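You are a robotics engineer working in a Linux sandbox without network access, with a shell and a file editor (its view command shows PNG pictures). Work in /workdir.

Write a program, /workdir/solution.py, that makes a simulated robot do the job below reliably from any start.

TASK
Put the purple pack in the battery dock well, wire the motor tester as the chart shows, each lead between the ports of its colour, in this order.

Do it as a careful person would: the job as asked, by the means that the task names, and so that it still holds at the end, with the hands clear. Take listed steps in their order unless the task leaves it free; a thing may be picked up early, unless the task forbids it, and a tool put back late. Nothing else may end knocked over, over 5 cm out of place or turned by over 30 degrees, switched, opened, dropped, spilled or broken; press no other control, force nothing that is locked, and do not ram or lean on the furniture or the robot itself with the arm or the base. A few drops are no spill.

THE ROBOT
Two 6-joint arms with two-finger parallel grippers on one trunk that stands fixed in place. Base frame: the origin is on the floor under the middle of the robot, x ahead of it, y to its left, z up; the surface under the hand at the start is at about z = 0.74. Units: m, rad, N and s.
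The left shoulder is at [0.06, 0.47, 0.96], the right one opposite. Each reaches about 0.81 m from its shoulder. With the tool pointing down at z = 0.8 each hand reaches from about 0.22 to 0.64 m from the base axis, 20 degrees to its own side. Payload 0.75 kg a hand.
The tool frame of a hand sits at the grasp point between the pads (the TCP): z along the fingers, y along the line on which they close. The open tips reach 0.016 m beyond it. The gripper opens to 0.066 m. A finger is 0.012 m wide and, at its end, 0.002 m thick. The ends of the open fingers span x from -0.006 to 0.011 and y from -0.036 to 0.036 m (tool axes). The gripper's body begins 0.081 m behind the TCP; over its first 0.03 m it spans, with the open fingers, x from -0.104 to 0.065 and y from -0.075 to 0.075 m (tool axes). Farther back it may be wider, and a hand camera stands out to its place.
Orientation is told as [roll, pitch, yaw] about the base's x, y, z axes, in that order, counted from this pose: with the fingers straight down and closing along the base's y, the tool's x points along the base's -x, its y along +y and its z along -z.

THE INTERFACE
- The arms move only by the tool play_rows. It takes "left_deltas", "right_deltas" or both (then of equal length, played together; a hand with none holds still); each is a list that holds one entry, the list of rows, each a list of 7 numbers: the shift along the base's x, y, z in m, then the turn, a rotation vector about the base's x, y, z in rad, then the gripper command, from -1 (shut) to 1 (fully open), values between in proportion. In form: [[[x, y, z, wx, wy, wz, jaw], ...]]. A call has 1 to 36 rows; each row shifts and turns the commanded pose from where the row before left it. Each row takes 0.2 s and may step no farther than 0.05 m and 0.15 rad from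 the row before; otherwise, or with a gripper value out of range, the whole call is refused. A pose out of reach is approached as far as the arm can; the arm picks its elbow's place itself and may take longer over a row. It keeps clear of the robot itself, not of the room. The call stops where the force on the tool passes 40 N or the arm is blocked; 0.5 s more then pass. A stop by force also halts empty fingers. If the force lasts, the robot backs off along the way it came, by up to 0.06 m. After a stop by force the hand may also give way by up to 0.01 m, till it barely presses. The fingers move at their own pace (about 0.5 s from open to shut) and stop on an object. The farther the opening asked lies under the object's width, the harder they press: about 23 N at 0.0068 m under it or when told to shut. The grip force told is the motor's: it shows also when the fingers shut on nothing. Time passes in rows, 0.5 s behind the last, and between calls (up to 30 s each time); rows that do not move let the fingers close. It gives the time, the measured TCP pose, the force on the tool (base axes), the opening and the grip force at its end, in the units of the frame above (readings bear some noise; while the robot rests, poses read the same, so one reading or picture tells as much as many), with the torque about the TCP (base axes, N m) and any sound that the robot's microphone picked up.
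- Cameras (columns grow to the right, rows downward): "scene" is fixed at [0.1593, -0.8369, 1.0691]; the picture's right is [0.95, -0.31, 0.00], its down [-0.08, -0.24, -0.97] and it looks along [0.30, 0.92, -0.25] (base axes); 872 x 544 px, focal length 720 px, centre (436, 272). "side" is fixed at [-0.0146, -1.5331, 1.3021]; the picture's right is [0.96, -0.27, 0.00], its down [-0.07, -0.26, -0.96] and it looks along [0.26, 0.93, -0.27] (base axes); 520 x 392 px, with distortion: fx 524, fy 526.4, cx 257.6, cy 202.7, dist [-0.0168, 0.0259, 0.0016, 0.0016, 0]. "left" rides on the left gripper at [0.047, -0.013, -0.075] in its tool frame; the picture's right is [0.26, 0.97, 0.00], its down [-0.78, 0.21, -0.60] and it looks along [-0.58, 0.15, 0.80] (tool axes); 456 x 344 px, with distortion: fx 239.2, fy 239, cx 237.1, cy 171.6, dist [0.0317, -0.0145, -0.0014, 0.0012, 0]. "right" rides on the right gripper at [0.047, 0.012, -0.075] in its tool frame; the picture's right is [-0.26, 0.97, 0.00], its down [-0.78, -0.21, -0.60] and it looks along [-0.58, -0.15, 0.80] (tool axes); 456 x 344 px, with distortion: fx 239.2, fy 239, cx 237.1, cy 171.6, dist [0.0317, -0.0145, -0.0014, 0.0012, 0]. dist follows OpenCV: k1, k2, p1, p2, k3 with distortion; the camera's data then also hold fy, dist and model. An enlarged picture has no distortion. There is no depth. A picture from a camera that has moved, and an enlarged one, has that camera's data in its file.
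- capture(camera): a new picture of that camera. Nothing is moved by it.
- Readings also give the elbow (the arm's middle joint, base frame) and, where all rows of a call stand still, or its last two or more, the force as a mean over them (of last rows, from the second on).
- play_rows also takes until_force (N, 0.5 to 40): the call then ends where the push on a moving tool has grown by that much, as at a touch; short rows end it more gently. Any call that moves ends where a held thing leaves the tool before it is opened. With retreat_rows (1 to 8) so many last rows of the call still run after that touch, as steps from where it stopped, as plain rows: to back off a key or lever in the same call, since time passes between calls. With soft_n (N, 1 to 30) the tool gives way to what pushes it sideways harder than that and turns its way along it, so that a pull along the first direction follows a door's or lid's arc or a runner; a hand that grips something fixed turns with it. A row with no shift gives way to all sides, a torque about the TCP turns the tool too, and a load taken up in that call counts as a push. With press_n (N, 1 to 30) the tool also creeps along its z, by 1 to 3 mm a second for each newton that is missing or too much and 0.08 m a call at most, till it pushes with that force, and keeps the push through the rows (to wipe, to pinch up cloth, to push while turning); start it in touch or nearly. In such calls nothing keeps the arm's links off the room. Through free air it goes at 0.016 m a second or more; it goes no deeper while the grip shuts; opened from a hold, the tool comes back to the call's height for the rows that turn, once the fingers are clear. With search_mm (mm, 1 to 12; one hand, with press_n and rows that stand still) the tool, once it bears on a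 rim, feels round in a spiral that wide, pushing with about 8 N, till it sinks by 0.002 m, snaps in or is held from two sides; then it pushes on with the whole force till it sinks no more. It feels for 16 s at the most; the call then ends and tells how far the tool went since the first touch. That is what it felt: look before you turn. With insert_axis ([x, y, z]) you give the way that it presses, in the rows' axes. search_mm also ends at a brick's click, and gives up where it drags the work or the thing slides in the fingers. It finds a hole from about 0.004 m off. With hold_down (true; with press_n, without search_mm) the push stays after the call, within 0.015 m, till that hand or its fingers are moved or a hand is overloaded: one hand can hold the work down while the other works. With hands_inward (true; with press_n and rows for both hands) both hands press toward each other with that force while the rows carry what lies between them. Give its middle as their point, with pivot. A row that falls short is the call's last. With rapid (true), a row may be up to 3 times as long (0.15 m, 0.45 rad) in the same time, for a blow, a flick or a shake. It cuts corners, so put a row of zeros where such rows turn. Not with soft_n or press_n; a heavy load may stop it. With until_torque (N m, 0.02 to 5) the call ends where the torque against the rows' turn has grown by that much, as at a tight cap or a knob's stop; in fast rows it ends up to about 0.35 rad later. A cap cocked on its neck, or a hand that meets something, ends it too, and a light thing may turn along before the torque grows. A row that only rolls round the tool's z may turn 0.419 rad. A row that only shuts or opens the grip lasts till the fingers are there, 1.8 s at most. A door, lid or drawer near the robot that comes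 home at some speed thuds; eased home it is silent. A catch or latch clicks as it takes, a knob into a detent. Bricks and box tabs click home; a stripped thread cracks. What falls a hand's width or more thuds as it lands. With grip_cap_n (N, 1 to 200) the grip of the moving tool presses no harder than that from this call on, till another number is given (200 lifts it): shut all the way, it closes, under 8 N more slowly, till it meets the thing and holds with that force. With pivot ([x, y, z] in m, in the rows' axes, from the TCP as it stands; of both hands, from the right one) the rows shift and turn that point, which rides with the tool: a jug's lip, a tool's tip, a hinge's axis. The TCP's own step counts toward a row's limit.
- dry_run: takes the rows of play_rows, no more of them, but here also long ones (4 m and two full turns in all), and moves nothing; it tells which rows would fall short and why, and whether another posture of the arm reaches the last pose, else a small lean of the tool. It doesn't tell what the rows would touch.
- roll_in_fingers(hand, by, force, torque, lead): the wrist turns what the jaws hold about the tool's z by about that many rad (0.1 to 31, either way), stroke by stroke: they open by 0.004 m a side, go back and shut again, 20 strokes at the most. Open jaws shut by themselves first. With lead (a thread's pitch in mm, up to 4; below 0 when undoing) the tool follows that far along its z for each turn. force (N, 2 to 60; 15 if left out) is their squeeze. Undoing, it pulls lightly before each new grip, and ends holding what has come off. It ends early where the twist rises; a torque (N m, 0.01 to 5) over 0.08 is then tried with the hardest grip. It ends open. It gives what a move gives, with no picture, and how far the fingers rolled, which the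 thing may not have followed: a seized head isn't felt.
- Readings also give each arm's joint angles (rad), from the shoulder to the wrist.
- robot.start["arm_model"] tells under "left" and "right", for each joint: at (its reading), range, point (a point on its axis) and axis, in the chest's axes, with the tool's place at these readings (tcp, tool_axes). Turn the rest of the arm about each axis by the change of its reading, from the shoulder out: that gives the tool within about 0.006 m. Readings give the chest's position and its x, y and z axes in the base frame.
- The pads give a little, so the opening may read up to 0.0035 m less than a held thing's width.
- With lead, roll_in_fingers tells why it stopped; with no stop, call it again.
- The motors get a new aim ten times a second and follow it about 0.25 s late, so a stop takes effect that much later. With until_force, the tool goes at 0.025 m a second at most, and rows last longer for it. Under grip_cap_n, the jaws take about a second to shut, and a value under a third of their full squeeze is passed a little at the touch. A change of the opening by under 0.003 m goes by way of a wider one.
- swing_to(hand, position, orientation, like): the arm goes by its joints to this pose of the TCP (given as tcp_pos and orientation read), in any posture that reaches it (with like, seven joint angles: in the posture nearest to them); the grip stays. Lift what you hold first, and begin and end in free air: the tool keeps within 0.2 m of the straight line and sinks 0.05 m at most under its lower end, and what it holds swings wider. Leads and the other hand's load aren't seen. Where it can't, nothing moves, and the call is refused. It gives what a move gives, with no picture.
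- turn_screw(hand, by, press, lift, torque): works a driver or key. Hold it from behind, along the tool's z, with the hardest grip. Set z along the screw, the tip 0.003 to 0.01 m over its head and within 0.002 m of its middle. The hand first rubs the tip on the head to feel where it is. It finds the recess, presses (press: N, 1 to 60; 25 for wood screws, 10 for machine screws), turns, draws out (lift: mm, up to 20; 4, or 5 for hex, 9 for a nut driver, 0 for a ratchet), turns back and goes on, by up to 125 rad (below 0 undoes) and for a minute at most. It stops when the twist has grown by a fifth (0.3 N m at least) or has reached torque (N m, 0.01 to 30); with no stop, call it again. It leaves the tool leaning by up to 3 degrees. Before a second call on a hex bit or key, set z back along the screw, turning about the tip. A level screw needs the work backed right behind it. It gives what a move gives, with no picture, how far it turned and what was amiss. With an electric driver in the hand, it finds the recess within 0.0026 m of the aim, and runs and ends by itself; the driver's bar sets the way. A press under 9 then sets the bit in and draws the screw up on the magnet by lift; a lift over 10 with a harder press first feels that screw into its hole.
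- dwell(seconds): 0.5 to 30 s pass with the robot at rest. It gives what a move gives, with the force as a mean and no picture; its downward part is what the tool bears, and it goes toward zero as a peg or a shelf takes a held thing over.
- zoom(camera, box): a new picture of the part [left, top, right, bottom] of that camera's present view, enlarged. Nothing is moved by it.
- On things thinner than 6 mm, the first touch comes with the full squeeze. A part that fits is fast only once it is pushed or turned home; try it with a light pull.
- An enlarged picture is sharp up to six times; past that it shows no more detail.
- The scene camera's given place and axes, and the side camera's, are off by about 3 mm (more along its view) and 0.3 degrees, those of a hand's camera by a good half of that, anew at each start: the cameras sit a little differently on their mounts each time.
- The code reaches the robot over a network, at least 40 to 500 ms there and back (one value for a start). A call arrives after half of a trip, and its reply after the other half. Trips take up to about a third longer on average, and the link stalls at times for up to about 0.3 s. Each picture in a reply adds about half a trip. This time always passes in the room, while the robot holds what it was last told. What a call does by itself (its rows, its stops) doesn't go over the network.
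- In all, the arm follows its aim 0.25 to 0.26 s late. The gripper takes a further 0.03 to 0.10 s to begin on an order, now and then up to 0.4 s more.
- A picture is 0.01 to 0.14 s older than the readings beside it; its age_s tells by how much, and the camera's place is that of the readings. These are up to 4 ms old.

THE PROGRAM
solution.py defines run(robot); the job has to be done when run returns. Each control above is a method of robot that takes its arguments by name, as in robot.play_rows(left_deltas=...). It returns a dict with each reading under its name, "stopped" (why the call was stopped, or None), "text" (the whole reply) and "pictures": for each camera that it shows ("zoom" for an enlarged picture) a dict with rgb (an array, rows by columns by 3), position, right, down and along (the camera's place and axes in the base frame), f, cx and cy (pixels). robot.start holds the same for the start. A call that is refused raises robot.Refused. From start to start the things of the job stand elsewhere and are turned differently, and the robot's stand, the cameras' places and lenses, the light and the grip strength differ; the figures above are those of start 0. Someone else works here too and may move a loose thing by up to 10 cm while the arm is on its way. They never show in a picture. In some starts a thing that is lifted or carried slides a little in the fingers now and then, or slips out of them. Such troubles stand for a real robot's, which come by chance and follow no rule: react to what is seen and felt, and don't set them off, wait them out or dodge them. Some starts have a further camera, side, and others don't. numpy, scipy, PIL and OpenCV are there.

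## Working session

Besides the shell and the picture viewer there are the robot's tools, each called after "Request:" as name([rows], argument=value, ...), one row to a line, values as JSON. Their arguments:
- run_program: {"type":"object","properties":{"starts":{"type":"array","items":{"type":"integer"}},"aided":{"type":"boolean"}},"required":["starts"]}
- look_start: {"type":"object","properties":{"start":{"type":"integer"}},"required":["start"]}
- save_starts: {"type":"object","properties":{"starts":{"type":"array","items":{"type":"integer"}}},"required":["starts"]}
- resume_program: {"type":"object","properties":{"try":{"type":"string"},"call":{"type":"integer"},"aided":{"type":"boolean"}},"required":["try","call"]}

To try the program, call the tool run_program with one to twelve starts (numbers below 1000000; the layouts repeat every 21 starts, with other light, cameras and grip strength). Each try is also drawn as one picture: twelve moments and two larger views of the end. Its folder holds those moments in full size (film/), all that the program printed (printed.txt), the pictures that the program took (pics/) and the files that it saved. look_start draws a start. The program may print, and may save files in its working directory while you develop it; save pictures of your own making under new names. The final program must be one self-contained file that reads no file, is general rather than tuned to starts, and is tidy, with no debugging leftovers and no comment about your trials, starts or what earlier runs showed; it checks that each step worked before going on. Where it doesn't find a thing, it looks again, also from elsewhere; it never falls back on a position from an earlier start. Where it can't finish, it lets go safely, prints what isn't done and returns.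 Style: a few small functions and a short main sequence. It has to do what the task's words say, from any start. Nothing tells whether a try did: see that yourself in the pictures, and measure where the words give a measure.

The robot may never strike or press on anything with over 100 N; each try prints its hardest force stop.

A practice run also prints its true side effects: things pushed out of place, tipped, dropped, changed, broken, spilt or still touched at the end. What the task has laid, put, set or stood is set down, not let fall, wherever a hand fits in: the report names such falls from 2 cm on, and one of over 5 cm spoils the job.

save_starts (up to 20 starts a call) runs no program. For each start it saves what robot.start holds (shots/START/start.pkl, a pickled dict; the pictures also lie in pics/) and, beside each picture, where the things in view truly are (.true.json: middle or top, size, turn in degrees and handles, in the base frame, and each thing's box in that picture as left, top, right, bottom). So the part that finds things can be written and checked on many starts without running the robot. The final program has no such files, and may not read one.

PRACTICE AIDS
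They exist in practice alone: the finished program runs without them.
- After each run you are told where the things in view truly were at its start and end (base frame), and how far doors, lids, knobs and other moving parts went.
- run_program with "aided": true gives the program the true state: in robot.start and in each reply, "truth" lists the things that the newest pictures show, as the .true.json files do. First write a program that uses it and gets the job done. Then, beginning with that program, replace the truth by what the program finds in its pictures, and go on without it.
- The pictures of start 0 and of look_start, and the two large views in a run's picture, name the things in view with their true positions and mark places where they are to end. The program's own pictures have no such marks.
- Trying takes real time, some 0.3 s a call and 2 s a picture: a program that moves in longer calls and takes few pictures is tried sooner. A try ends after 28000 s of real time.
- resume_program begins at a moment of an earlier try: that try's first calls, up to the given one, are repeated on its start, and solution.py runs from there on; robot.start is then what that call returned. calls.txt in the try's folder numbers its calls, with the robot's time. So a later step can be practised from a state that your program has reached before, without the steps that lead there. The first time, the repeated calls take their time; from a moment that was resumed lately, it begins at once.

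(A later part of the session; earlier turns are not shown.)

```bash
cd /workdir/src; cat d_arm.py e_plan.py
```

```text
# ---------------------------------------------------------------- the arms

LOWEST = np.array([-3.0, -1.7, 0.42, -2.9, 0.17, -3.0])
HIGHEST = np.array([3.0, 1.2, 3.0, 2.9, 2.1, 3.0])
STIFFNESS = np.array([43, 265, 227, 10.4, 37.1, 10.4])
PAD = mm(3.5, 0, 10.4)
FULL_OPENING = 66 * MM
# A finger's cross sections, from its tip up: z, least x, greatest x and thickness.
FINGER = mm((16.5, -1.5, 8.5, 2), (-20, -22.5, 16, 19), (-38, -29, 26, 30), (-70, -27, 22, 40))


def sag(q):
    """By how much the joints hang below their command."""
    hand, fore = (rot_y(q[1] + q[2]) @ rot_z(q[3]) @ rot_y(q[4]))[0, 2], np.sin(q[1] + q[2])
    return mm(0, -16 * np.sin(q[1] + KINK) - 11.5 * fore - hand, -9 * fore - 2 * hand, 0, 2 * np.cos(q[3]) * hand, 0)


def slack(load):
    """By how much friction makes the joints trail their command."""
    return mm(4.5, 6.4, 8, 3, 3.5, 5) + [0, 0.3, 0, 0, 0, 0] * np.abs(load)


def finger_sections(gap, side):
    return np.array([[(x, side * (gap / 2 + y), z) for x, y in ((x0, 0), (x1, 0), (x1, thick), (x0, thick))]
                     for z, x0, x1, thick in FINGER])


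def mask_fingers(view, gap):
    for side in (-1, 1):
        sections = finger_sections(gap - 1.2 * MM, side)
        for pair in zip(sections, sections[1:]):
            hull = cv2.convexHull(np.int32(view.pixel(np.concatenate(pair))))
            cv2.fillConvexPoly(view.free, hull, 0)
            cv2.polylines(view.free, [hull], True, 0, 4)


class Arm:
    """One arm, moved in the bench frame.

    `errors` is estimated from the pictures: the six joints' offsets, the camera's shift
    and turn on its mount, and the base's place in the bench frame.
    """

    def __init__(self, robot, name, origin):
        self.robot, self.name, self.side = robot, name, -1 if name == "left" else 1
        self.errors = np.r_[np.zeros(12), -origin]
        self.covariance = np.diag(np.repeat([0.01, 0.04, 0.0025, 0.003, 0.007], 3)**2)
        self.opening, self.held, self.parked = FULL_OPENING, None, False
        self.trail, self.heard, self.fixes = np.zeros((2, 6)), set(), 0
        self.lens = robot.start["pictures"][name]
        self.read(robot.start)
        self.last_seen = self.q
        self.take_command()

    def take_command(self):
        """Sets the commanded pose outright, as the rows only ever tell changes of it."""
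        self.load = sag(self.q)
        self.command, self.ways = self.q + self.load, np.zeros(6)
        p, R = self.aim = self.nominal(self.command)
        angles = Rotation.from_matrix(R @ FINGERS_DOWN).as_euler("xyz")
        with contextlib.suppress(self.robot.Refused):
            self.read(self.robot.swing_to(hand=self.name, position=p.tolist(), orientation=angles.tolist(),
                                          like=np.insert(self.command, 2, 0).tolist()))

    def read(self, reply):
        """Takes the readings over; the tool's pose refines the rounded joint angles."""
        self.reply, self.gap = reply, reply[self.name + "_finger_gap"]
        self.heard |= {word for word in ("snap", "pop") if word in str(reply.get("heard"))}
        q = np.delete(reply[self.name + "_joint angles"], 2)
        R = Rotation.from_euler("xyz", reply[self.name + "_orientation"]).as_matrix() @ FINGERS_DOWN
        weight = np.repeat([10, 2.5], 3)
        J = jacobian(self.nominal, q) * weight[:, None]
        miss = difference((np.array(reply[self.name + "_tcp_pos"]), R), self.nominal(q)) * weight
        self.q = q + np.linalg.solve(J.T @ J + np.eye(6), J.T @ miss)

    def nominal(self, q):
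        return forward(q, self.side)

    def pose(self, at=PAD, q=None, errors=None):
        """Where the point `at` of the tool truly is, and the tool's axes."""
        errors = self.errors if errors is None else errors
        p, R = self.nominal((self.q if q is None else q) + errors[:6])
        return p + errors[12:] + R @ at, R

    def solve(self, p, R, at=PAD):
        q = inverse(p - R @ at - self.errors[12:], R, self.side)
        return np.clip(q - self.errors[:6], LOWEST, HIGHEST)

    def look(self, close=False, calibrate=True):
        """A picture from the hand's camera, placed in the bench frame; `close` enlarges the fingertips."""
        size = np.array(self.lens["rgb"].shape[1::-1] * 2, float)
        box = size * ([0.25, 0.08, 0.75, 0.58] if close else [0, 0, 1, 1])
        view = View(self.robot.zoom(camera=self.name, box=box.tolist())["pictures"]["zoom"])
        told = view.within(*self.nominal(self.q))

        def camera(errors):
            p, R = self.pose(told.p + errors[6:9], errors=errors)
            return p, R @ rot(errors[9:12]) @ told.R

        view.p, view.R = camera(self.errors)
        mask_fingers(view.within(*self.pose(np.zeros(3))), self.gap)
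        view.located = calibrate and self.calibrate(view, jacobian(camera, self.errors))
        view.p, view.R = camera(self.errors)
        view.hand, view.tool = self.name, self.pose(np.zeros(3))
        return view

    def calibrate(self, view, H):
        """One Kalman step on the errors, from where the bench appears in the view."""
        self.covariance[:6, :6] += np.eye(6) * 0.0012**2 * np.clip(np.abs(self.q - self.last_seen).max(), 0.1, 1)
        self.last_seen = self.q
        noise = np.diag(np.repeat([0.0003, 0.001], 3)**2)
        S = H @ self.covariance @ H.T + noise
        score, p, R, covariance = locate(view, BENCH, SOLIDS, 2 * S)
        if score < (25 if self.fixes < 3 else 10):
            return False
        self.fixes += 1
        gain = self.covariance @ H.T @ np.linalg.inv(S)
        left = np.linalg.inv(np.linalg.inv(covariance + noise) + np.linalg.inv(S))
        self.errors = self.errors + gain @ difference((p, R), (view.p, view.R))
        self.covariance = self.covariance - gain @ (S - left) @ gain.T
        return True

    def send(self, commands, rest=0, **options):
        """Plays the joint commands as rows."""
        rows, jaw = [], float(2 * self.opening / FULL_OPENING - 1)
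        for self.command in commands:
            step = difference(self.nominal(self.command), self.aim)
            count = int(max(np.linalg.norm(step[:3]) / 0.049, np.linalg.norm(step[3:]) / 0.149)) + 1
            step = np.round(step / count, 4)
            rows += [[*step.tolist(), jaw]] * count
            self.aim = self.aim[0] + count * step[:3], rot(count * step[3:]) @ self.aim[1]
        rows += [[0, 0, 0, 0, 0, 0, jaw]] * rest
        for first in range(0, len(rows), 36):
            self.read(self.robot.play_rows(**{self.name + "_deltas": [rows[first:first + 36]]}, **options))
            stop = self.reply["stopped"]
            if stop:
                self.take_command()
                raise Setback(stop)

    def grip(self, opening, **options):
        self.opening = opening
        self.send([], 1, **options)

    def path(self, start, p, R, at, speed):
        """Joint angles that take the point `at` along a straight line, while the wrist turns joint by joint."""
        goal = self.solve(p, R, at)
        a, b = self.pose(at, start)[0], self.pose(at, goal)[0]
        n = int(max(np.linalg.norm(b - a) / 0.04, np.abs(goal - start).max() / 0.13) / speed) + 1
        path = []
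        for t in np.r_[0.35, 1:n, n - 0.35, n] / n if n > 1 else [1]:
            between = start + (goal - start) * t
            q = self.solve(a + (b - a) * t, self.pose(at, between)[1], at)
            path.append(q if np.abs(q - between).max() < 0.7 else between)
        return path

    def follow(self, path, at=PAD, push=None, toward=-UP):
        """Leads the joints by their sag and friction, and by what a push (N) takes.

        In free air, with no push given, it learns how far each joint trails either way.
        """
        lag, commands = self.command - path[0] - self.load, []
        for a, b in zip(path, path[1:]):
            self.load, way = sag(b), np.sign(np.round(b - a, 5))
            if push:
                self.load = self.load + push * toward @ jacobian(lambda q: self.pose(at, q), b)[:3] / STIFFNESS
            edges = self.trail + np.outer([-1, 1], slack(self.load))
            middle, band = edges.mean(0), (edges[1] - edges[0]) / 2
            lag = middle + np.where(way != 0, way * band, np.clip(lag - middle, -0.7 * band, 0.7 * band))
            self.ways = np.where(way != 0, way, self.ways)
            commands.append(b + self.load + lag)
        self.send(commands)
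        if push is None:
            short, far = (path[-1] - self.q) * [1, 1, 1, 0, 0, 0], np.abs(path[-1] - path[0]).max() > 0.1
            gain = np.where(way == [[-1], [1]], 0.6, 0.4 * far * (way != 0))
            limit = 0.4 * slack(self.load) + 0.004
            self.trail = np.clip(self.trail + gain * short, -limit, limit)

    def move(self, *poses, at=PAD, speed=1.0):
        """Takes the point `at` of the tool through the poses."""
        path, self.parked = [self.q], False
        for p, R in poses:
            path += self.path(path[-1], p, R, at, speed)
        self.follow(path, at)
        if np.linalg.norm(difference(self.nominal(self.q), self.nominal(path[-1])) * np.repeat([1, 0.5], 3)) > 0.016:
            self.take_command()

    def nudge(self, p, R, at=PAD, push=None, toward=-UP):
        """A small step toward the pose. The big joints turn back only where that is worth their uncertain play."""
        weight, plans = np.array([1, 1, 0.6, 0.03, 0.03, 0.03]), []
        J = jacobian(lambda q: self.pose(at, q), self.q) * weight[:, None]
        miss = difference((p, R), self.pose(at)) * weight
        for moving in itertools.product((0, 1), (0, 1), (0, 1), [1], [1], [1]):
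            step = np.linalg.solve((J * moving).T @ (J * moving) + np.eye(6) * 0.005**2, (J * moving).T @ miss)
            step *= np.abs(step) > 4e-4
            doubt = slack(self.load) * np.where(step * self.ways > 0, 0.04, 0.2) * (step != 0)
            plans.append((np.sum((J @ step - miss)**2) + np.sum((J * doubt)**2), step))
        self.follow([self.q, self.q + min(plans, key=lambda plan: plan[0])[1]], at, push, toward)

    def settle(self, p, R, at=PAD, tolerance=MM, tries=4, push=None):
        for _ in range(tries):
            if np.linalg.norm((self.pose(at)[0] - p) * [1, 1, 0.6]) > tolerance:
                self.nudge(p, R, at, push)

    def shift(self, p, at):
        """Takes the point `at` to p and leaves the commanded orientation alone; exact while no joint turns back."""
        self.send([inverse(self.aim[0] + p - self.pose(at)[0], self.aim[1], self.side)])

    def outward(self, p):
        """The level direction from the shoulder to the point."""
        return unit((p - self.errors[12:] - shoulder(self.side)) * [1, 1, 0])

    def descend(self, p, R, at):
        """Comes down to the pose on a slope, along which each joint keeps turning one way."""
        outward = self.outward(p)
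        slope = [(p + (outward + self.side * np.cross(UP, outward)) * aside + UP * height, R)
                 for aside, height in mm((4.5, 11), (2.6, 6), (1.3, 3.5), (0.4, 1.5), (0, 0))]
        self.move(*slope[:2], at=at, speed=0.5)
        for point, _ in slope[2:]:
            self.shift(point, at)

    def back_off(self, distance):
        p, R = self.pose()
        self.move((p - R[:, 2] * distance, R), speed=0.5)

    def lift(self, height):
        p, R = self.pose()
        self.move((p + UP * height, R), speed=0.5)

    def touch_down(self):
        """Lowers the hand till something bears it."""
        for _ in range(45):
            p, R = self.pose()
            self.nudge(p - UP * 5 * MM, R, push=1)
            if self.pose()[0][2] > p[2] - MM:
                break
        self.nudge(*self.pose(), push=0)


# ---------------------------------------------------------------- planning

@dataclass(eq=False)
class Port:
    """A port, and whether a pin is in it, has been heard to snap in, and has been seen to stand high."""
    name: str
    colour: str
    p: np.ndarray
    filled: bool = False
    snapped: bool = False
    high: bool = False
    retries: int = 0

    @property
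    def done(self):
        return self.filled and self.snapped and not self.high

    @property
    def seat(self):
        """The pose of a plug that is right home."""
        return Plug(self.colour, self.p + UP * FRONT, frame(-UP, Y))


@dataclass(order=True)
class Option:
    """A pose of an arm's pads; lower costs are better."""
    cost: float
    arm: Arm = field(compare=False, default=None)
    p: np.ndarray = field(compare=False, default=None)
    R: np.ndarray = field(compare=False, default=None)


# The part of the robot's own stand that reaches over the table, in the base frame.
STAND = mm(0, 190, -600, 600, 775, 830)


def block(x, y, z, pitch=16):
    return np.array(list(itertools.product(*(np.linspace(a, b, (b - a) // pitch + 2) for a, b in (x, y, z))))) * MM


def hand_points(gap, side):
    """Points on the fingers, the gripper's body and its two cameras, from the pads."""
    parts = [block((-36, 33), (-75, 75), (-96, -81), 24), block((-30, 30), (-30, 30), (-200, -130), 40),
             block((41, 65), (-12, 12), (-91, -67)) + [0, 13 * MM * side, 0],
             mm(*[(x, y, z) for x, z in ((-103, -95), (-113, -117), (-75, -100), (-50, -105)) for y in (-22, 0, 22)])]
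    for sections in (finger_sections(gap, -1), finger_sections(gap, 1)):
        parts += [a + (b - a) * t for a, b in zip(sections, sections[1:]) for t in (0, 0.25, 0.5, 0.75)]
    return np.concatenate(parts) - PAD


def strain(q):
    """How near joint angles come to a stretched arm, a straight wrist or a limit."""
    easy, hard = np.array([0.8, 0.5, -1.8, -2.2, -2.5]), np.array([0.5, 0.2, -2.08, -2.85, -2.95])
    shares = (easy - [q[2], q[4], -q[4], -abs(q[3]), -abs(q[5])]) / (easy - hard)
    return np.inf if shares.max() > 1 else 2 * (np.maximum(shares, 0)**2).sum()


def crowding(bench, options, gap):
    """How near the hand comes to the table, the chart, the stand or an obstacle, for each of the options."""
    arm = options[0].arm
    local = hand_points(gap, arm.side)
    points = np.array([option.p + local @ option.R.T for option in options], np.float32)
    room = np.minimum(points[..., 2], 0.85 * (bench.depth - points[..., 0]) + 0.5 * points[..., 2])
    for box in np.float32([*bench.obstacles, STAND + np.repeat(arm.errors[12:], 2)]):
        outside = np.maximum(box[0::2] - points, points - box[1::2])
        room = np.minimum(room, np.linalg.norm(np.maximum(outside, 0), axis=2) + np.minimum(outside.max(2), 0))
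    lever = np.linalg.norm(local, axis=1)
    least = (room / lever)[:, lever > 25 * MM].min(1)
    return np.where((least < 0.04) | (room.min(1) < -0.5 * MM), np.inf, 2 * ramp(least, 0.2, 0.04)**2)


def best(bench, options, gap):
    """The option of one arm that costs least, with strain and crowding counted in."""
    options = [Option(o.cost + strain(o.arm.solve(o.p, o.R)), o.arm, o.p, o.R) for o in options if o.R[2, 2] < -0.4]
    options = sorted(o for o in options if o.cost < np.inf)[:150]
    if options:
        for option, extra in zip(options, crowding(bench, options, gap)):
            option.cost += extra
    return min(options, default=Option(np.inf))


def needed(option, what):
    if option.cost == np.inf:
        raise Setback("no pose " + what)
    return option


def plan_pose(bench, arm, target, distance, heading, lean):
    """A pose with about this heading and lean that has the target so far beyond the pads, in the camera's view."""
    options, ahead = [], np.array([-0.1 * distance, 0, distance])
    for spin, more, roll in itertools.product((0, -25, 25, -50, 50, -90, 90), (0, -15, 15, -30, 30), (0, -15, 15, -30, 30)):
        R = tool(heading + spin, lean + more, roll)
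        options.append(Option(abs(spin) / 50 + abs(more) / 30 + abs(roll) / 30, arm, target - R @ ahead, R))
    return best(bench, options, FULL_OPENING)


def opening_for(plug):
    return 2 * plug.size[1] + 10 * MM


def plan_grasp(bench, arm, plug, loyalty=0):
    """The fingers close across the body, at a slant that spares the pivoting if there is room for that.

    Otherwise they take the plug near their tips, since it slides deeper as it is pivoted.
    `loyalty` favours the hand's present axes; those that have failed on this plug are avoided.
    """
    failed = [miss.R for miss in bench.misses_at(plug) if miss.arm is arm]
    options, tips = [], np.concatenate([finger_sections(opening_for(plug), side)[0] for side in (-1, 1)]) - PAD
    rolls = [(side + roll, abs(roll) / 12) for side in (0, 180) for roll in (-16, -8, 0, 8, 16)]
    rolls += [(side + roll, 1 + abs(roll) / 40) for side in (90, 270) for roll in (-36, -24, -12, 0, 12, 24, 36)]
    for roll, penalty in rolls if plug.keyed else [(roll, 0) for roll in range(0, 360, 10)]:
        for slant in (40, 46, 52, 70, 80, 90, 100, 110, 120, 130):
            R = plug.R @ rot_z(np.radians(roll)) @ rot_y(-np.radians(slant))
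            shallow = (slant > 60) * (2.5 if plug.keyed else 1.2) * MM
            p = plug.p - shallow * R[:, 2]
            points = p + tips @ R.T
            lift = max(0, (ground(points, bench.solids) - points[:, 2]).max() + 0.4 * MM)
            cost = abs(slant - 46) / 40 if slant < 60 else 1.2 + ramp(slant, 90, 130)
            cost += (loyalty and loyalty * angle(R, arm.pose()[1])) + sum(2 * ramp(angle(R, old), 0.8, 0.2) for old in failed)
            if lift + shallow < 4.6 * MM:
                options.append(Option(cost + penalty + 2 * R[2, 1]**2 + (lift / 0.005)**2, arm, p + UP * lift, R))
    return best(bench, options, opening_for(plug))


def heading_of(R):
    return np.degrees(np.arctan2(-R[0, 1], R[1, 1]))


def plan_insertion(bench, arm, port, held=None):
    held, options = held or Plug(port.colour, PAD, rot_y(np.radians(48))), []
    for spin in (0, 180) if held.keyed else range(-80, 90, 10):
        R = tool(spin, 0) @ held.R.T
        options.append(Option((heading_of(R) / 60)**2, arm, port.seat.p + R @ (PAD - held.p), R))
    return best(bench, options, 20 * MM)


def plan_release(bench, arm, held, spots, azimuth):
    """A pose that lays the held plug on one of the spots (cost, place), pointing about that way.

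    A flat plug that is held on edge is rolled, so that it comes to lie on its broad side.
    """
    options, rolls = [], [(-0.66, 0), (0.66, 0), (0, 3)] if held.on_edge else [(0, 0)]
    for (cost, spot), spin, dip, (roll, penalty) in itertools.product(spots, range(-150, 181, 30), range(0, 61, 15), rolls):
        axis = direction(azimuth + np.radians(spin), np.radians(dip))
        R = frame(axis, np.cross(axis, UP)) @ rot_z(roll) @ rot_y(-np.radians(held.slant))
        p = spot + UP * max((12 + 6 * abs(roll)) * MM, 5 * MM - held.size[2] * axis[2]) + R @ (PAD - held.p)
        options.append(Option(cost + penalty + abs(spin) / 90 + (dip / 35)**2, arm, p, R))
    return best(bench, options, opening_for(held))


EDGE_BEFORE, EDGE_AFTER = mm(-11.5, 0, 30), mm(-9.3, 0, 1.5)


def plan_pivot(bench, arm, anchor):
    """The pose in which the edge of a box has pushed the held plug's tail up against the fingers."""
    edges = [(mm(-63, y, 34), 0) for y in (100, 120, 140, 160, 180, 200, 295)]
    edges += [(bench.pack[0] + mm(-47.5, 0, 25), 0), (bench.pack[0] + mm(-15, -23, 25), 90)]
    options = []
    for (point, heading), lean, roll in itertools.product(edges, (-5, 5, 12, 20), (-20, -10, 0, 10, 20)):
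        R = tool(heading, lean, roll)
        pull = 0 if anchor is None else (max(np.linalg.norm(point - anchor) - 0.11, 0) / 0.035)**2
        cost = ((lean - 5) / 15)**2 + (roll / 12)**2 + pull + (point[2] < TOP)
        options.append(Option(cost, arm, point - R @ (EDGE_AFTER + mm(0, 0, 5) - PAD), R))
    return best(bench, options, 12 * MM)


DOCKED = mm(0, 0, 4), np.eye(3)
BESIDE_DOCK = mm(20, -110, 0)
PACK_LIFT = 24 * MM


def pack_grips():
    """Costs and poses of the pads in the pack's frame; the fingertips stay above the dock's walls."""
    for raised, heading, lean, along in itertools.product((0, 4), (0, 180), range(-32, 45, 8), (-12, 0, 12)):
        R = tool(heading, lean)
        depth = ((finger_sections(0, 1)[0] - PAD) @ R[2]).min()
        yield (lean / 45)**2 + abs(along) / 20 + raised, mm(along, 0, 14.5 + raised) - UP * depth, R


def plan_carry(bench, arm, start, goal):
    """The cheapest way to carry the pack level from one pose to the other: cost, grip and the pack's poses."""
    plans = [(np.inf, None, None)]
    yaw = np.arctan2(start[1][1, 0], start[1][0, 0])
    turn = rotvec(goal[1] @ rot_z(-yaw))[2]
    for spin in (turn, turn - 2 * np.pi * np.sign(turn)):
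        steps = np.linspace(0, 1, int(abs(spin) / 0.4) + 3)
        way = [(np.r_[start[0][:2] + (goal[0] - start[0])[:2] * t, PACK_LIFT], rot_z(yaw + spin * t)) for t in steps]
        for cost, pad, axes in pack_grips():
            options = [Option(0, arm, p + R @ pad, R @ axes) for p, R in (start, *way, goal)]
            joints = np.array([arm.solve(option.p, option.R) for option in options])
            cost += max(map(strain, joints)) + abs(spin) / 6
            if cost < min(plan[0] for plan in plans) and np.abs(np.diff(joints, axis=0)).max() < 1.2:
                plans.append((cost + crowding(bench, options, FULL_OPENING).max(), (pad, axes), way))
    return min(plans, key=lambda plan: plan[0])


def plan_pack(bench, arm, pose):
    """Grip, way and goal of the pack's next move: into the dock, or to where it can be gripped better."""
    plans = [(*plan_carry(bench, arm, pose, DOCKED), DOCKED)]
    for yaw in np.radians([0, 40, -40, 80, -80]) if plans[0][0] > 2.5 else []:
        halt = BESIDE_DOCK, rot_z(yaw)
        cost, grip, way = plan_carry(bench, arm, pose, halt)
        plans.append((cost + plan_carry(bench, arm, halt, DOCKED)[0] + 0.5, grip, way, halt))
    return min(plans, key=lambda plan: plan[0])
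```

```bash
cd /workdir/src; cat f_job.py g_pack.py; cat z_dev.py x6.py sm.sh lg.sh
```

```text
# ---------------------------------------------------------------- the job's state

# A keep-out zone for whatever stands beyond the mat's left end.
BEYOND = mm(-130, 0, 525, 900, 0, 45)
# The tester's display; the dock, the tester's lettering, the rims of the base plates and the chart's foot.
LOOKALIKES = dict(black=mm((-58, -34, 86, 166, 34, 34)),
                  white=mm((-68, 68, -42, 42, 0, 16), (38, 58, 100, 168, 34, 34), (-75, -64, 66, 241, 3, 3),
                           (-75, -64, 256, 419, 3, 3), *[(95, 150, y, y + 100, 0, 0) for y in range(0, 600, 100)]))


class Bench:
    """The arms, and what is known of the things on the bench."""

    def __init__(self, arms):
        self.arms, self.pack, self.depth = arms, None, 0.1
        self.overview, self.rng = [], np.random.default_rng(0)
        self.workers, self.hint, self.misses, self.failures = {}, None, [], 0
        self.leads = {colour: [Port("motor", colour, mm(x, 282, 34)), Port("tester", colour, mm(x, 212, 34))]
                      for colour, x in PORT_ROW.items()}
        self.leads["white"].reverse()
        for colour, x in SUPPLY_ROW.items():
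            self.leads[colour] = [Port("tester", colour, mm(x, 92, 34)), Port("pack", colour, mm(35 * np.sign(x), 0, 29))]

    def note_docked(self, p, R):
        self.pack, self.depth = ((p + R @ mm(0, 0, 25)) * [1, 1, 0] + DOCKED[0], rot_z(rotvec(R)[2])), 0.1
        for colour, x in SUPPLY_ROW.items():
            self.leads[colour][1].p[:2] = (p + R @ mm(35 * np.sign(x), 0, 25))[:2]

    @property
    def ports(self):
        return [port for ports in self.leads.values() for port in ports]

    @property
    def missing(self):
        """The ports that still need a plug, or another push on it."""
        return [port for port in self.ports if not port.filled or not port.done and port.retries < 3]

    @property
    def popped(self):
        """Whether a plug has been heard to come out."""
        return any("pop" in arm.heard for arm in self.arms)

    @property
    def solids(self):
        return np.vstack([SOLIDS, mm(-48, 48, -23.5, 23.5, 0, 28.5)]) if self.pack else SOLIDS

    @property
    def obstacles(self):
        """The solids, the plugs that are in, and the loops of the finished leads."""
        boxes = [*self.solids, BEYOND]
        for ports in self.leads.values():
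            points = np.array([port.p for port in ports if port.filled])
            if len(points):
                low, high = points.min(0) - mm(7, 7, 0), points.max(0) + mm(7, 7, 40 * len(points))
                boxes.append(np.c_[low, high].ravel())
        return np.array(boxes)

    def lookalikes(self, colour):
        """The corners of the fixed things that might be taken for a plug of this colour."""
        boxes = [mm(-27, 27, 312, 407, 0, 52), mm(-58, 58, -32, 32, 0, 29), BEYOND]
        if colour in PORT_ROW:
            boxes += [mm(PORT_ROW[colour] - 10, PORT_ROW[colour] + 10, y - 16, y + 16, 34, 34) for y in (187, 307)]
        else:
            boxes += [mm(SUPPLY_ROW[colour] - 9, SUPPLY_ROW[colour] + 9, 102, 134, 34, 34)]
        return [corners(box) for box in (*boxes, *LOOKALIKES.get(colour, ()))]

    def anchor(self, colour):
        """Where the cable leaves the lead's plug that is in, if one is."""
        return next((port.seat.p - UP * TAIL for port in self.leads[colour] if port.filled), None)

    def misses_at(self, plug):
        """The grasps that have failed where this plug lies."""
        return [miss for miss in self.misses if np.linalg.norm(miss.p - plug.p) < 0.02]

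    def loose_plugs(self, views, colour, centre, reach):
        """The plugs that the views show near the centre, but for those that are in."""
        region = np.repeat(centre[:2], 2) + reach * np.array([-1, 1, -1, 1])
        seats = [port.seat.p for port in self.leads[colour] if port.filled]
        plugs = find_plugs(views, colour, self.solids, self.lookalikes(colour), region)
        return [plug for plug in plugs if all(np.linalg.norm(plug.p - seat - UP * 0.01) > 0.03 for seat in seats)]


def travel(bench, arm, p, R, at=PAD, least=0.06):
    """Parks the other arm, then goes to the pose, crossing over no lower than is safe."""
    for other in bench.arms:
        if other is not arm:
            park(bench, other)
    cross(bench, arm, p, R, at, least)


def cross(bench, arm, p, R, at, least):
    here, axes = arm.pose(at)
    for height in np.arange(least, 0.25, 0.025):
        rise, fall = ((np.r_[point[:2], max(point[2], height)], turn) for point, turn in ((here, axes), (p, R)))
        way = arm.path(arm.solve(*rise, at), *fall, at, 0.5)
        if crowding(bench, [Option(0, arm, *arm.pose(PAD, q)) for q in way], max(arm.opening, arm.gap)).max() < 1.5:
            break
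    stops = [pose for pose, end in ((rise, here), (fall, p)) if pose[0][2] > end[2] + 5 * MM]
    arm.move(*stops, (p, R), at=at)


def park(bench, arm):
    if not arm.parked:
        cross(bench, arm, np.array([0.27, -0.36 * arm.side, 1.02]) + arm.errors[12:], tool(0, 0), PAD, 0.15)
        arm.parked = True


def look_at(bench, arm, target, distance, heading, lean):
    pose = needed(plan_pose(bench, arm, target, distance, heading, lean), "to look from")
    arm.opening = FULL_OPENING
    travel(bench, arm, pose.p, pose.R)
    return arm.look()


# Where each hand looks to cover its half of the bench: x, y, distance, heading and lean.
SURVEY = dict(left=[(-60, 250, 220, -10, 0), (-30, 250, 120, 5, 42), (-170, 110, 190, -40, 0), (-170, 260, 200, -90, -10),
                    (-170, 440, 210, -90, -10), (-160, 380, 190, 60, -20)],
              right=[(-60, 40, 220, 10, 0), (-30, 50, 120, 0, 42), (-170, 50, 200, 80, -10), (-170, -130, 210, 90, -10),
                     (20, -120, 200, 20, 0)])


def survey(bench, arm):
    """Takes the overview of one half, each time from other places; the pictures also calibrate the arm."""
    spots = SURVEY[arm.name] + (arm.fixes > 0) * bench.rng.uniform(-1, 1, 5) * [40, 40, 20, 35, 8]
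    views = [look_at(bench, arm, mm(x, y, 0), distance * MM, heading, lean) for x, y, distance, heading, lean in spots]
    if sum(view.located for view in views) < 2:
        raise Setback("the bench cannot be made out")
    bench.overview = [view for view in bench.overview if view.hand != arm.name] + views
    return views


# ---------------------------------------------------------------- docking the pack

def sight_pack(bench, arm, views):
    """The pack's pose, from a new view aimed at the place where these views show it."""
    score, pose = max(map(find_pack, views), key=lambda found: found[0])
    for heading in (20, 80, -30) if score else ():
        bench.depth = max(0.1, pose[0][0] + 0.055)
        score, seen = find_pack(look_at(bench, arm, pose[0] + UP * 0.025, 0.13, heading, 5))
        if score > 40 and np.linalg.norm(seen[0] - pose[0]) < 0.03:
            return seen
        pose = seen or pose
    raise Setback("the pack is not in sight")


def track_pack(view, pose):
    score, pose = fit_pack(view, pose, np.r_[mm(2, 2, 2), 0.03, 0.05, 0.03])
    if score < 22:
        raise Setback("the pack is not where it was")
    return pose


def is_docked(pose):
    miss = difference(pose, DOCKED)
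    return bool(np.all(np.abs(miss) < np.r_[mm(5, 4, 3), 0.09, 0.11, 0.07]))


def check_pack_grip(arm):
    if not 42 * MM < arm.gap < 49 * MM:
        raise Setback("the pack is not between the fingers")


def grasp_pack(bench, arm, pose, pad, axes):
    arm.opening = FULL_OPENING
    for height in (0.065, 0.025):
        travel(bench, arm, pose[0] + pose[1] @ pad + UP * height, pose[1] @ axes, least=height)
        pose = track_pack(arm.look(), pose)
    p, R = pose[0] + pose[1] @ pad, pose[1] @ axes
    arm.move((p + UP * 5 * MM, R), speed=0.4)
    arm.nudge(p, R)
    arm.settle(p, R, tolerance=1.2 * MM)
    arm.grip(0, grip_cap_n=200)
    check_pack_grip(arm)


def lower_pack(arm, goal, pad, axes):
    """Measures the pack in the fingers and lowers it till it stands on the goal; off a rim it lifts and tries anew."""
    at, turn = PAD - axes.T @ pad, axes.T
    for shift in mm((0, 0, 0), (0, 0, 0), (1.5, 0, 0), (-1.5, 0, 0), (0, 1.5, 0), (0, -1.5, 0)):
        check_pack_grip(arm)
        pose = track_pack(arm.look(), (arm.pose(at)[0], arm.pose()[1] @ turn))
        p, R = arm.pose(np.zeros(3))
        at, turn = R.T @ (pose[0] - p), R.T @ pose[1]
        p, R = goal[0] + shift, goal[1] @ turn.T
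        arm.descend(p + UP * 13.5 * MM, R, at)
        arm.shift(p + UP * 9 * MM, at)
        for height, push in ((5, 0.5), (1, 0.5), (-1, 1), (-2, 2)):
            arm.nudge(p + UP * max(height * MM, arm.pose(at)[0][2] - p[2] - 5 * MM), R, at, push)
        if arm.pose(at)[0][2] < p[2] + 2.5 * MM:
            return
        arm.move((p + UP * 19 * MM, R), at=at, speed=0.3)
    raise Setback("the pack does not go down")


def release_pack(arm):
    arm.nudge(*arm.pose(), push=0)
    arm.grip(FULL_OPENING)
    arm.lift(0.05)


def move_pack(bench, arm, pose):
    cost, grip, way, goal = plan_pack(bench, arm, pose)
    if cost == np.inf:
        raise Setback("no way to carry the pack")
    grasp_pack(bench, arm, pose, *grip)
    arm.move(*[(p + R @ grip[0], R @ grip[1]) for p, R in way], speed=0.7)
    lower_pack(arm, goal, *grip)
    release_pack(arm)
    return arm.look()


def dock_pack(bench):
    """Moves the pack till it is seen to lie in the dock."""
    arm = bench.arms[1]
    views = survey(bench, arm)
    for _ in range(4):
        pose = sight_pack(bench, arm, views)
        if is_docked(pose):
            bench.hint = None
            return bench.note_docked(*pose)
        views = [move_pack(bench, arm, pose)]
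    raise Setback("the pack does not come to lie in the dock")


def check_docked(bench, arm):
    """Measures the pack anew, as it has some play in the dock."""
    pose = track_pack(look_at(bench, arm, mm(0, 0, 29), 0.11, bench.rng.uniform(-20, 20), 10), bench.pack)
    if not is_docked(pose):
        raise Setback("the pack is not seen in its dock")
    bench.note_docked(*pose)




# ======== development only
import pickle, time, os, glob, traceback
np.set_printoptions(precision=4, suppress=True, linewidth=190, legacy='1.25')
def log(*a): open('log.txt', 'a').write('%d t=%.0f ' % (REC.n, REC.t) + ' '.join(map(str, a)) + '\n')
def r1(v): return '[' + ' '.join('%.1f' % x for x in np.asarray(v) * 1e3) + ']'
class Recorder:
    def __init__(s, robot):
        global REC; REC = s
        s.robot, s.start, s.Refused, s.n, s.pics, s.t = robot, robot.start, robot.Refused, 0, 0, robot.start.get('t', 0)
        s.truth = robot.start.get('truth'); s.f = open('rec.pkl', 'wb'); s.origin = None; s.scene_pic = robot.start.get('pictures', {}).get('scene')
        for t in s.truth or []:
            if 'dock' in t['name']: s.origin = np.r_[t['top'][:2], .74]
    def keep(s, **kw): pickle.dump(dict(n=s.n, pic=s.pics, truth=s.truth, origin=s.origin, **kw), s.f); s.f.flush()
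    def __getattr__(s, name):
        def call(**kw):
            r = getattr(s.robot, name)(**kw); s.n += 1; s.t = r.get('t', s.t); s.truth = r.get('truth', s.truth); s.pics += len(r.get('pictures', {}))
            ex = {k: v for k, v in r.items() if k in ('heard', 'stopped') and v}
            if ex: log('   !', ex)
            s.keep(kind='call', name=name, kw=kw, r={k: v for k, v in r.items() if k not in ('pictures', 'text', 'truth')})
            return r
        return call
def slim(v): return {k: x for k, x in v.__dict__.items() if k not in ('rgb', 'log', 'free', 'smooth')} | dict(mask=cv2.imencode('.png', np.uint8(v.free * 255))[1])
def fat(d):
    v = View.__new__(View); v.__dict__.update(d); v.rgb = cv2.imdecode(d['png'], 1); v.smooth = cv2.GaussianBlur(v.rgb.astype(np.float32), (0, 0), 0.8)
    v.log = np.log(v.smooth + 25); v.free = cv2.imdecode(d['mask'], 0).astype(np.float32) / 255; return v
def hl(R):
    e = Rotation.from_matrix(R @ FINGERS_DOWN).as_euler('xyz', degrees=True); return '%d/%d/%d' % (round(e[2]), round(-e[1]), round(e[0]))
def trace(name, after=None, before=None, owner=None):
    f = getattr(owner, name) if owner else globals()[name]
    def g(*a, **kw):
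        if before: before(*a, **kw)
        r = f(*a, **kw)
        if after:
            try: after(r, *a, **kw)
            except Exception: log(traceback.format_exc())
        return r
    g.__name__ = name
    setattr(owner, name, g) if owner else globals().__setitem__(name, g)
S = {}
def true_near(colour, p):
    out = []
    for t in REC.truth or []:
        if t['name'] == colour + ' plug' and REC.origin is not None:
            y, k = np.radians([t['yaw'], t['tilt']]); d = np.array([-np.sin(y) * np.sin(k), np.cos(y) * np.sin(k), -np.cos(k)])
            out.append((np.array(t['centre']) - REC.origin + d * (.019 - t['size'][2] / 2), d))
    return min(out, key=lambda t: np.linalg.norm(t[0] - p), default=None)
def ps(p):
    s = '%s az%.0f dip%.0f s%.2f' % (r1(p.p), np.degrees(np.arctan2(p.axis[1], p.axis[0])), -np.degrees(np.arcsin(p.axis[2])), p.score)
    if p.keyed: s += ' roll%.0f' % np.degrees(np.arcsin(p.R[2, 1]))
    t = true_near(p.colour, p.p)
    return s + (' err %s %.0fd' % (r1(p.p - t[0]), np.degrees(np.arccos(min(t[1] @ p.axis, 1)))) if t and np.linalg.norm(t[0] - p.p) < .04 else '')
def after_look(v, s, *a, **kw):
    v.pic = REC.pics; v.gap = s.gap; REC.keep(kind='view', view=slim(v))
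    log('    look', s.name, 'pic', v.pic, v.located and '%.0f' % S['score'], 'corr', r1(s.pose()[0] - S['before']), 'at', r1(s.pose()[0]), hl(s.pose()[1]), 'gap %.1f' % (s.gap * 1e3))
trace('look', after_look, lambda s, *a, **kw: S.update(before=s.pose()[0]), Arm)
trace('locate', lambda r, *a, **kw: S.update(score=r[0]))
def after_fit(r, views, *a):
    REC.keep(kind='fit', plug=(r.colour, r.p, r.R, r.score), pics=[v.pic for v in views], local=abs(views[0].p[2] + .075) < .012); S['fit'] = r
trace('fit_plug', after_fit)
def after_held(h, arm, *a):
    h = arm.held; p, R = arm.pose(np.zeros(3)); t = true_near(h.colour, p); s = ''
    if t: s = 'tip err %s true slant %.0f' % (r1(p + R @ h.tip - t[0] - t[1] * h.size[2]), np.degrees(np.arctan2(t[1] @ R[:, 0], t[1] @ R[:, 2])))
    log('  held', r1(h.p), 'slant %.0f yaw %.1f s%.2f' % (h.slant, np.degrees(h.axis[1]), h.score), s)
trace('measure_held', after_held)
trace('loose_plugs', lambda r, *a: (log('  found', ' | '.join(ps(p) for p in r[:3])), REC.keep(kind='found', plugs=[(p.colour, p.p, p.R, p.score) for p in r[:3]], pics=[v.pic for v in a[1]])), owner=Bench)
trace('choose_plug', lambda r, *a: log(' chosen', r[0].name, r1(r[1].p)))
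trace('fit_lying', lambda r, *a: log('  fit', ps(r)))
trace('plan_grasp', lambda r, b, arm, plug, *a: log('  grasp plan', arm.name, '%.1f' % r.cost, r.cost < 99 and (r1(r.p) + ' ' + hl(r.R) + ' slant %.0f' % plug.within(r.p, r.R).slant)))
trace('grip', lambda r, arm, o, **kw: log('   grip %.0f gap %.1f' % (o * 1e3, arm.gap * 1e3), r1(arm.pose()[0])), owner=Arm)
trace('shift', lambda r, s, p, at: log('      shift to', r1(p), 'off', r1(s.pose(at)[0] - p)), owner=Arm)
trace('find_hole', lambda r, arm, port, *a: log('  IN HOLE' if r else '  MISSED', r1(arm.pose(arm.held.tip)[0] - port.p)))
trace('slide', lambda r, arm, port, tip, R, step, *a: log('  HOME' if step > 0 else '  OUT', r, r1(arm.pose(tip)[0] - port.p)))
trace('press_home', lambda r, arm, port, *a: port.snapped or log('== NOSNAP'))
trace('take_seated', before=lambda *a: log('== REGRIP'))
for name in ('plan_pivot', 'plan_release'): trace(name, lambda r, *a, name=name: log(' ', name, '%.1f' % r.cost, r.cost < 99 and (r1(r.p) + ' ' + hl(r.R))))
trace('plan_pack', lambda r, *a: log(' plan_pack %.1f' % r[0], r[1] and hl(r[1][1]), r1(r[3][0])))
def after_pack(r, *a):
    s = ''
    for t in REC.truth or []:
        if 'pack' in t['name'] and r[1]: s = 'err %s yaw %s tilt %s' % (r1(r[1][0] + r[1][1] @ mm(0, 0, 12.5) - t['centre'] + REC.origin), t['yaw'] + 90, t['tilt'])
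    log('  pack %.0f' % r[0], r1(r[1][0]), np.degrees(rotvec(r[1][1])).round(1), s)
trace('fit_pack', after_pack)
trace('seen_high', lambda r, v, port: log('  seated', {None: 'unseen', True: 'HIGH', False: 'True'}[r], port.colour, port.name, r1(S['fit'].p - port.seat.p), ps(S['fit'])))
trace('is_bare', lambda r, v, port: r and log('== BARE', port.colour, port.name))
def after_follow(r, s, path, at=PAD, push=None, toward=None):
    REC.keep(kind='follow', hand=s.name, path=path, q=s.q, command=s.command, load=s.load, trail=s.trail, push=push, err=s.pose(at)[0] - s.pose(at, path[-1])[0])
trace('follow', after_follow, owner=Arm)
def after_nudge(r, s, p, R, at=PAD, push=None, toward=None):
    log('      nudge' if push is None else '      push %.1f' % push, 'to', r1(p), 'off', r1(s.pose(at)[0] - p), *(() if push is None else ('F', s.reply[s.name + '_contact_force'], 'gap %.1f' % (s.gap * 1e3))))
trace('nudge', after_nudge, owner=Arm)
def snapshot(bench, *a):
    d = dict(bench.__dict__); d['misses'] = []; d['workers'] = {c: bench.arms.index(a) for c, a in bench.workers.items()}; d['overview'] = [slim(v) | dict(png=cv2.imencode('.png', v.rgb)[1]) for v in bench.overview]
    d['arms'] = [{k: v for k, v in a.__dict__.items() if k != 'robot'} | dict(held=None, reply={k: v for k, v in a.reply.items() if k != 'pictures'}) for a in bench.arms]
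    d['leads'] = {c: [p.__dict__ for p in ports] for c, ports in bench.leads.items()}; d['origin'] = REC.origin; d['scene_pic'] = REC.scene_pic
    pickle.dump(d, open('snap_%d.pkl' % REC.n, 'wb'))
def restore(robot, run, n):
    d = pickle.load(open(glob.glob('/workdir/runs/%s/snap_%d.pkl' % (run.replace('_', '_start'), n))[0], 'rb')); b = Bench([]); REC.n = n; REC.origin = d.pop('origin'); REC.scene_pic = d.pop('scene_pic')
    b.__dict__.update(d); b.overview = [fat(v) for v in d['overview']]; b.leads = {c: [Port(**p) for p in ports] for c, ports in d['leads'].items()}; b.arms = []
    for s in d['arms']: a = Arm.__new__(Arm); a.__dict__.update(s); a.robot = robot; b.arms.append(a)
    b.workers = {c: b.arms[i] for c, i in d['workers'].items()}
    return b
trace('wire_next', before=lambda b: (snapshot(b), b.missing and log('== PLUG', b.missing[0].colour, b.missing[0].name, 'cpu %.0f' % time.process_time())))
trace('inspect', before=lambda b, *a: log('== I'))
trace('pull_out', before=lambda *a: log('== PULL'))
trace('move_pack', before=lambda b, *a: (snapshot(b), log('== PACK')))
def setback_init(s, *a): Exception.__init__(s, *a); log('** SETBACK', *a)
Setback.__init__ = setback_init
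def scene(centre, size):
    v = View(REC.scene_pic); u = v.pixel(centre + REC.origin); h = size * v.f / np.linalg.norm(centre + REC.origin - v.p)
    REC.zoom(camera='scene', box=[float(x) for x in np.clip(np.r_[u - [1.5 * h, h], u + [1.5 * h, h]], 0, [872, 544] * 2)]); log('    scene pic', REC.pics)
trace('start_up', lambda b, *a: REC.origin is None and setattr(REC, 'origin', -b.arms[0].errors[12:]))
_run = run
def run(robot):
    _run(Recorder(robot))
trace('wire_all', lambda r, b: scene(mm(-30, 170, 30), .2))
#!/bin/sh
# compact summary of runs: sm.sh 020
for d in /workdir/runs/$1*; do echo "-- $(basename $d)"; python3 - $d <<'P'
import sys,re
out=''
for l in open(sys.argv[1]+'/log.txt'):
    n,t,rest=l.split(' ',2) if l[0].isdigit() else ('','',l); rest=rest.strip()
    if rest.startswith('== PLUG'): w=rest.split(); out+=('\n' if w[2] not in out.split('\n')[-1][:12] else ' | ')+'%s %s@%s'%(w[2],w[3][0],n)
    elif rest.startswith('== PACK'): out+='PACK@'+n+' '
    elif rest.startswith('** SETBACK'): out+=' **%s@%s**'%(rest[11:],n)
    elif rest.startswith('chosen'): out+=' '+rest.split()[1][0]
    elif rest.startswith('plan_pivot'): out+='p'
    elif rest.startswith('plan_release'): out+='-lay'
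    elif rest.startswith('held'): last=re.search(r'slant (\S+)',rest)[1]; dips=0
    elif rest.startswith('shift'): dips=globals().get('dips',0)+1
    elif rest.startswith('IN HOLE'): out+=' s%s d%d'%(last,dips//4)
    elif rest.startswith('!'): out+=' '+re.sub(r"[{}'!]|heard|: |snap",'',rest).strip()[:60]
    elif rest.startswith('seated'): out+=' %s%s'%('' if 'True' in rest else '!^'['HIGH' in rest]+rest.split()[2][:3],re.search(r' s(-?\d\S+)',rest)[1][1:])
    elif rest.startswith('MISSED'): out+=' MISSED'
    elif rest.startswith('== WIRED'): out+=' => %s %s'%(rest.split()[-1],t)
    elif rest.startswith('=='): out+=' '+rest
print(out.replace('\n',' || '), t)
P
done
#!/bin/sh
# lg.sh 030_55 lo hi [filter]
awk -v lo=$2 -v hi=$3 '$1>=lo && $1<=hi' ../runs/$(echo $1 | sed s/_/_start/)/log.txt | grep -v "${4:-shift to}" | sed 's/ t=[0-9]* */ /' | cut -c1-${W:-150}
```

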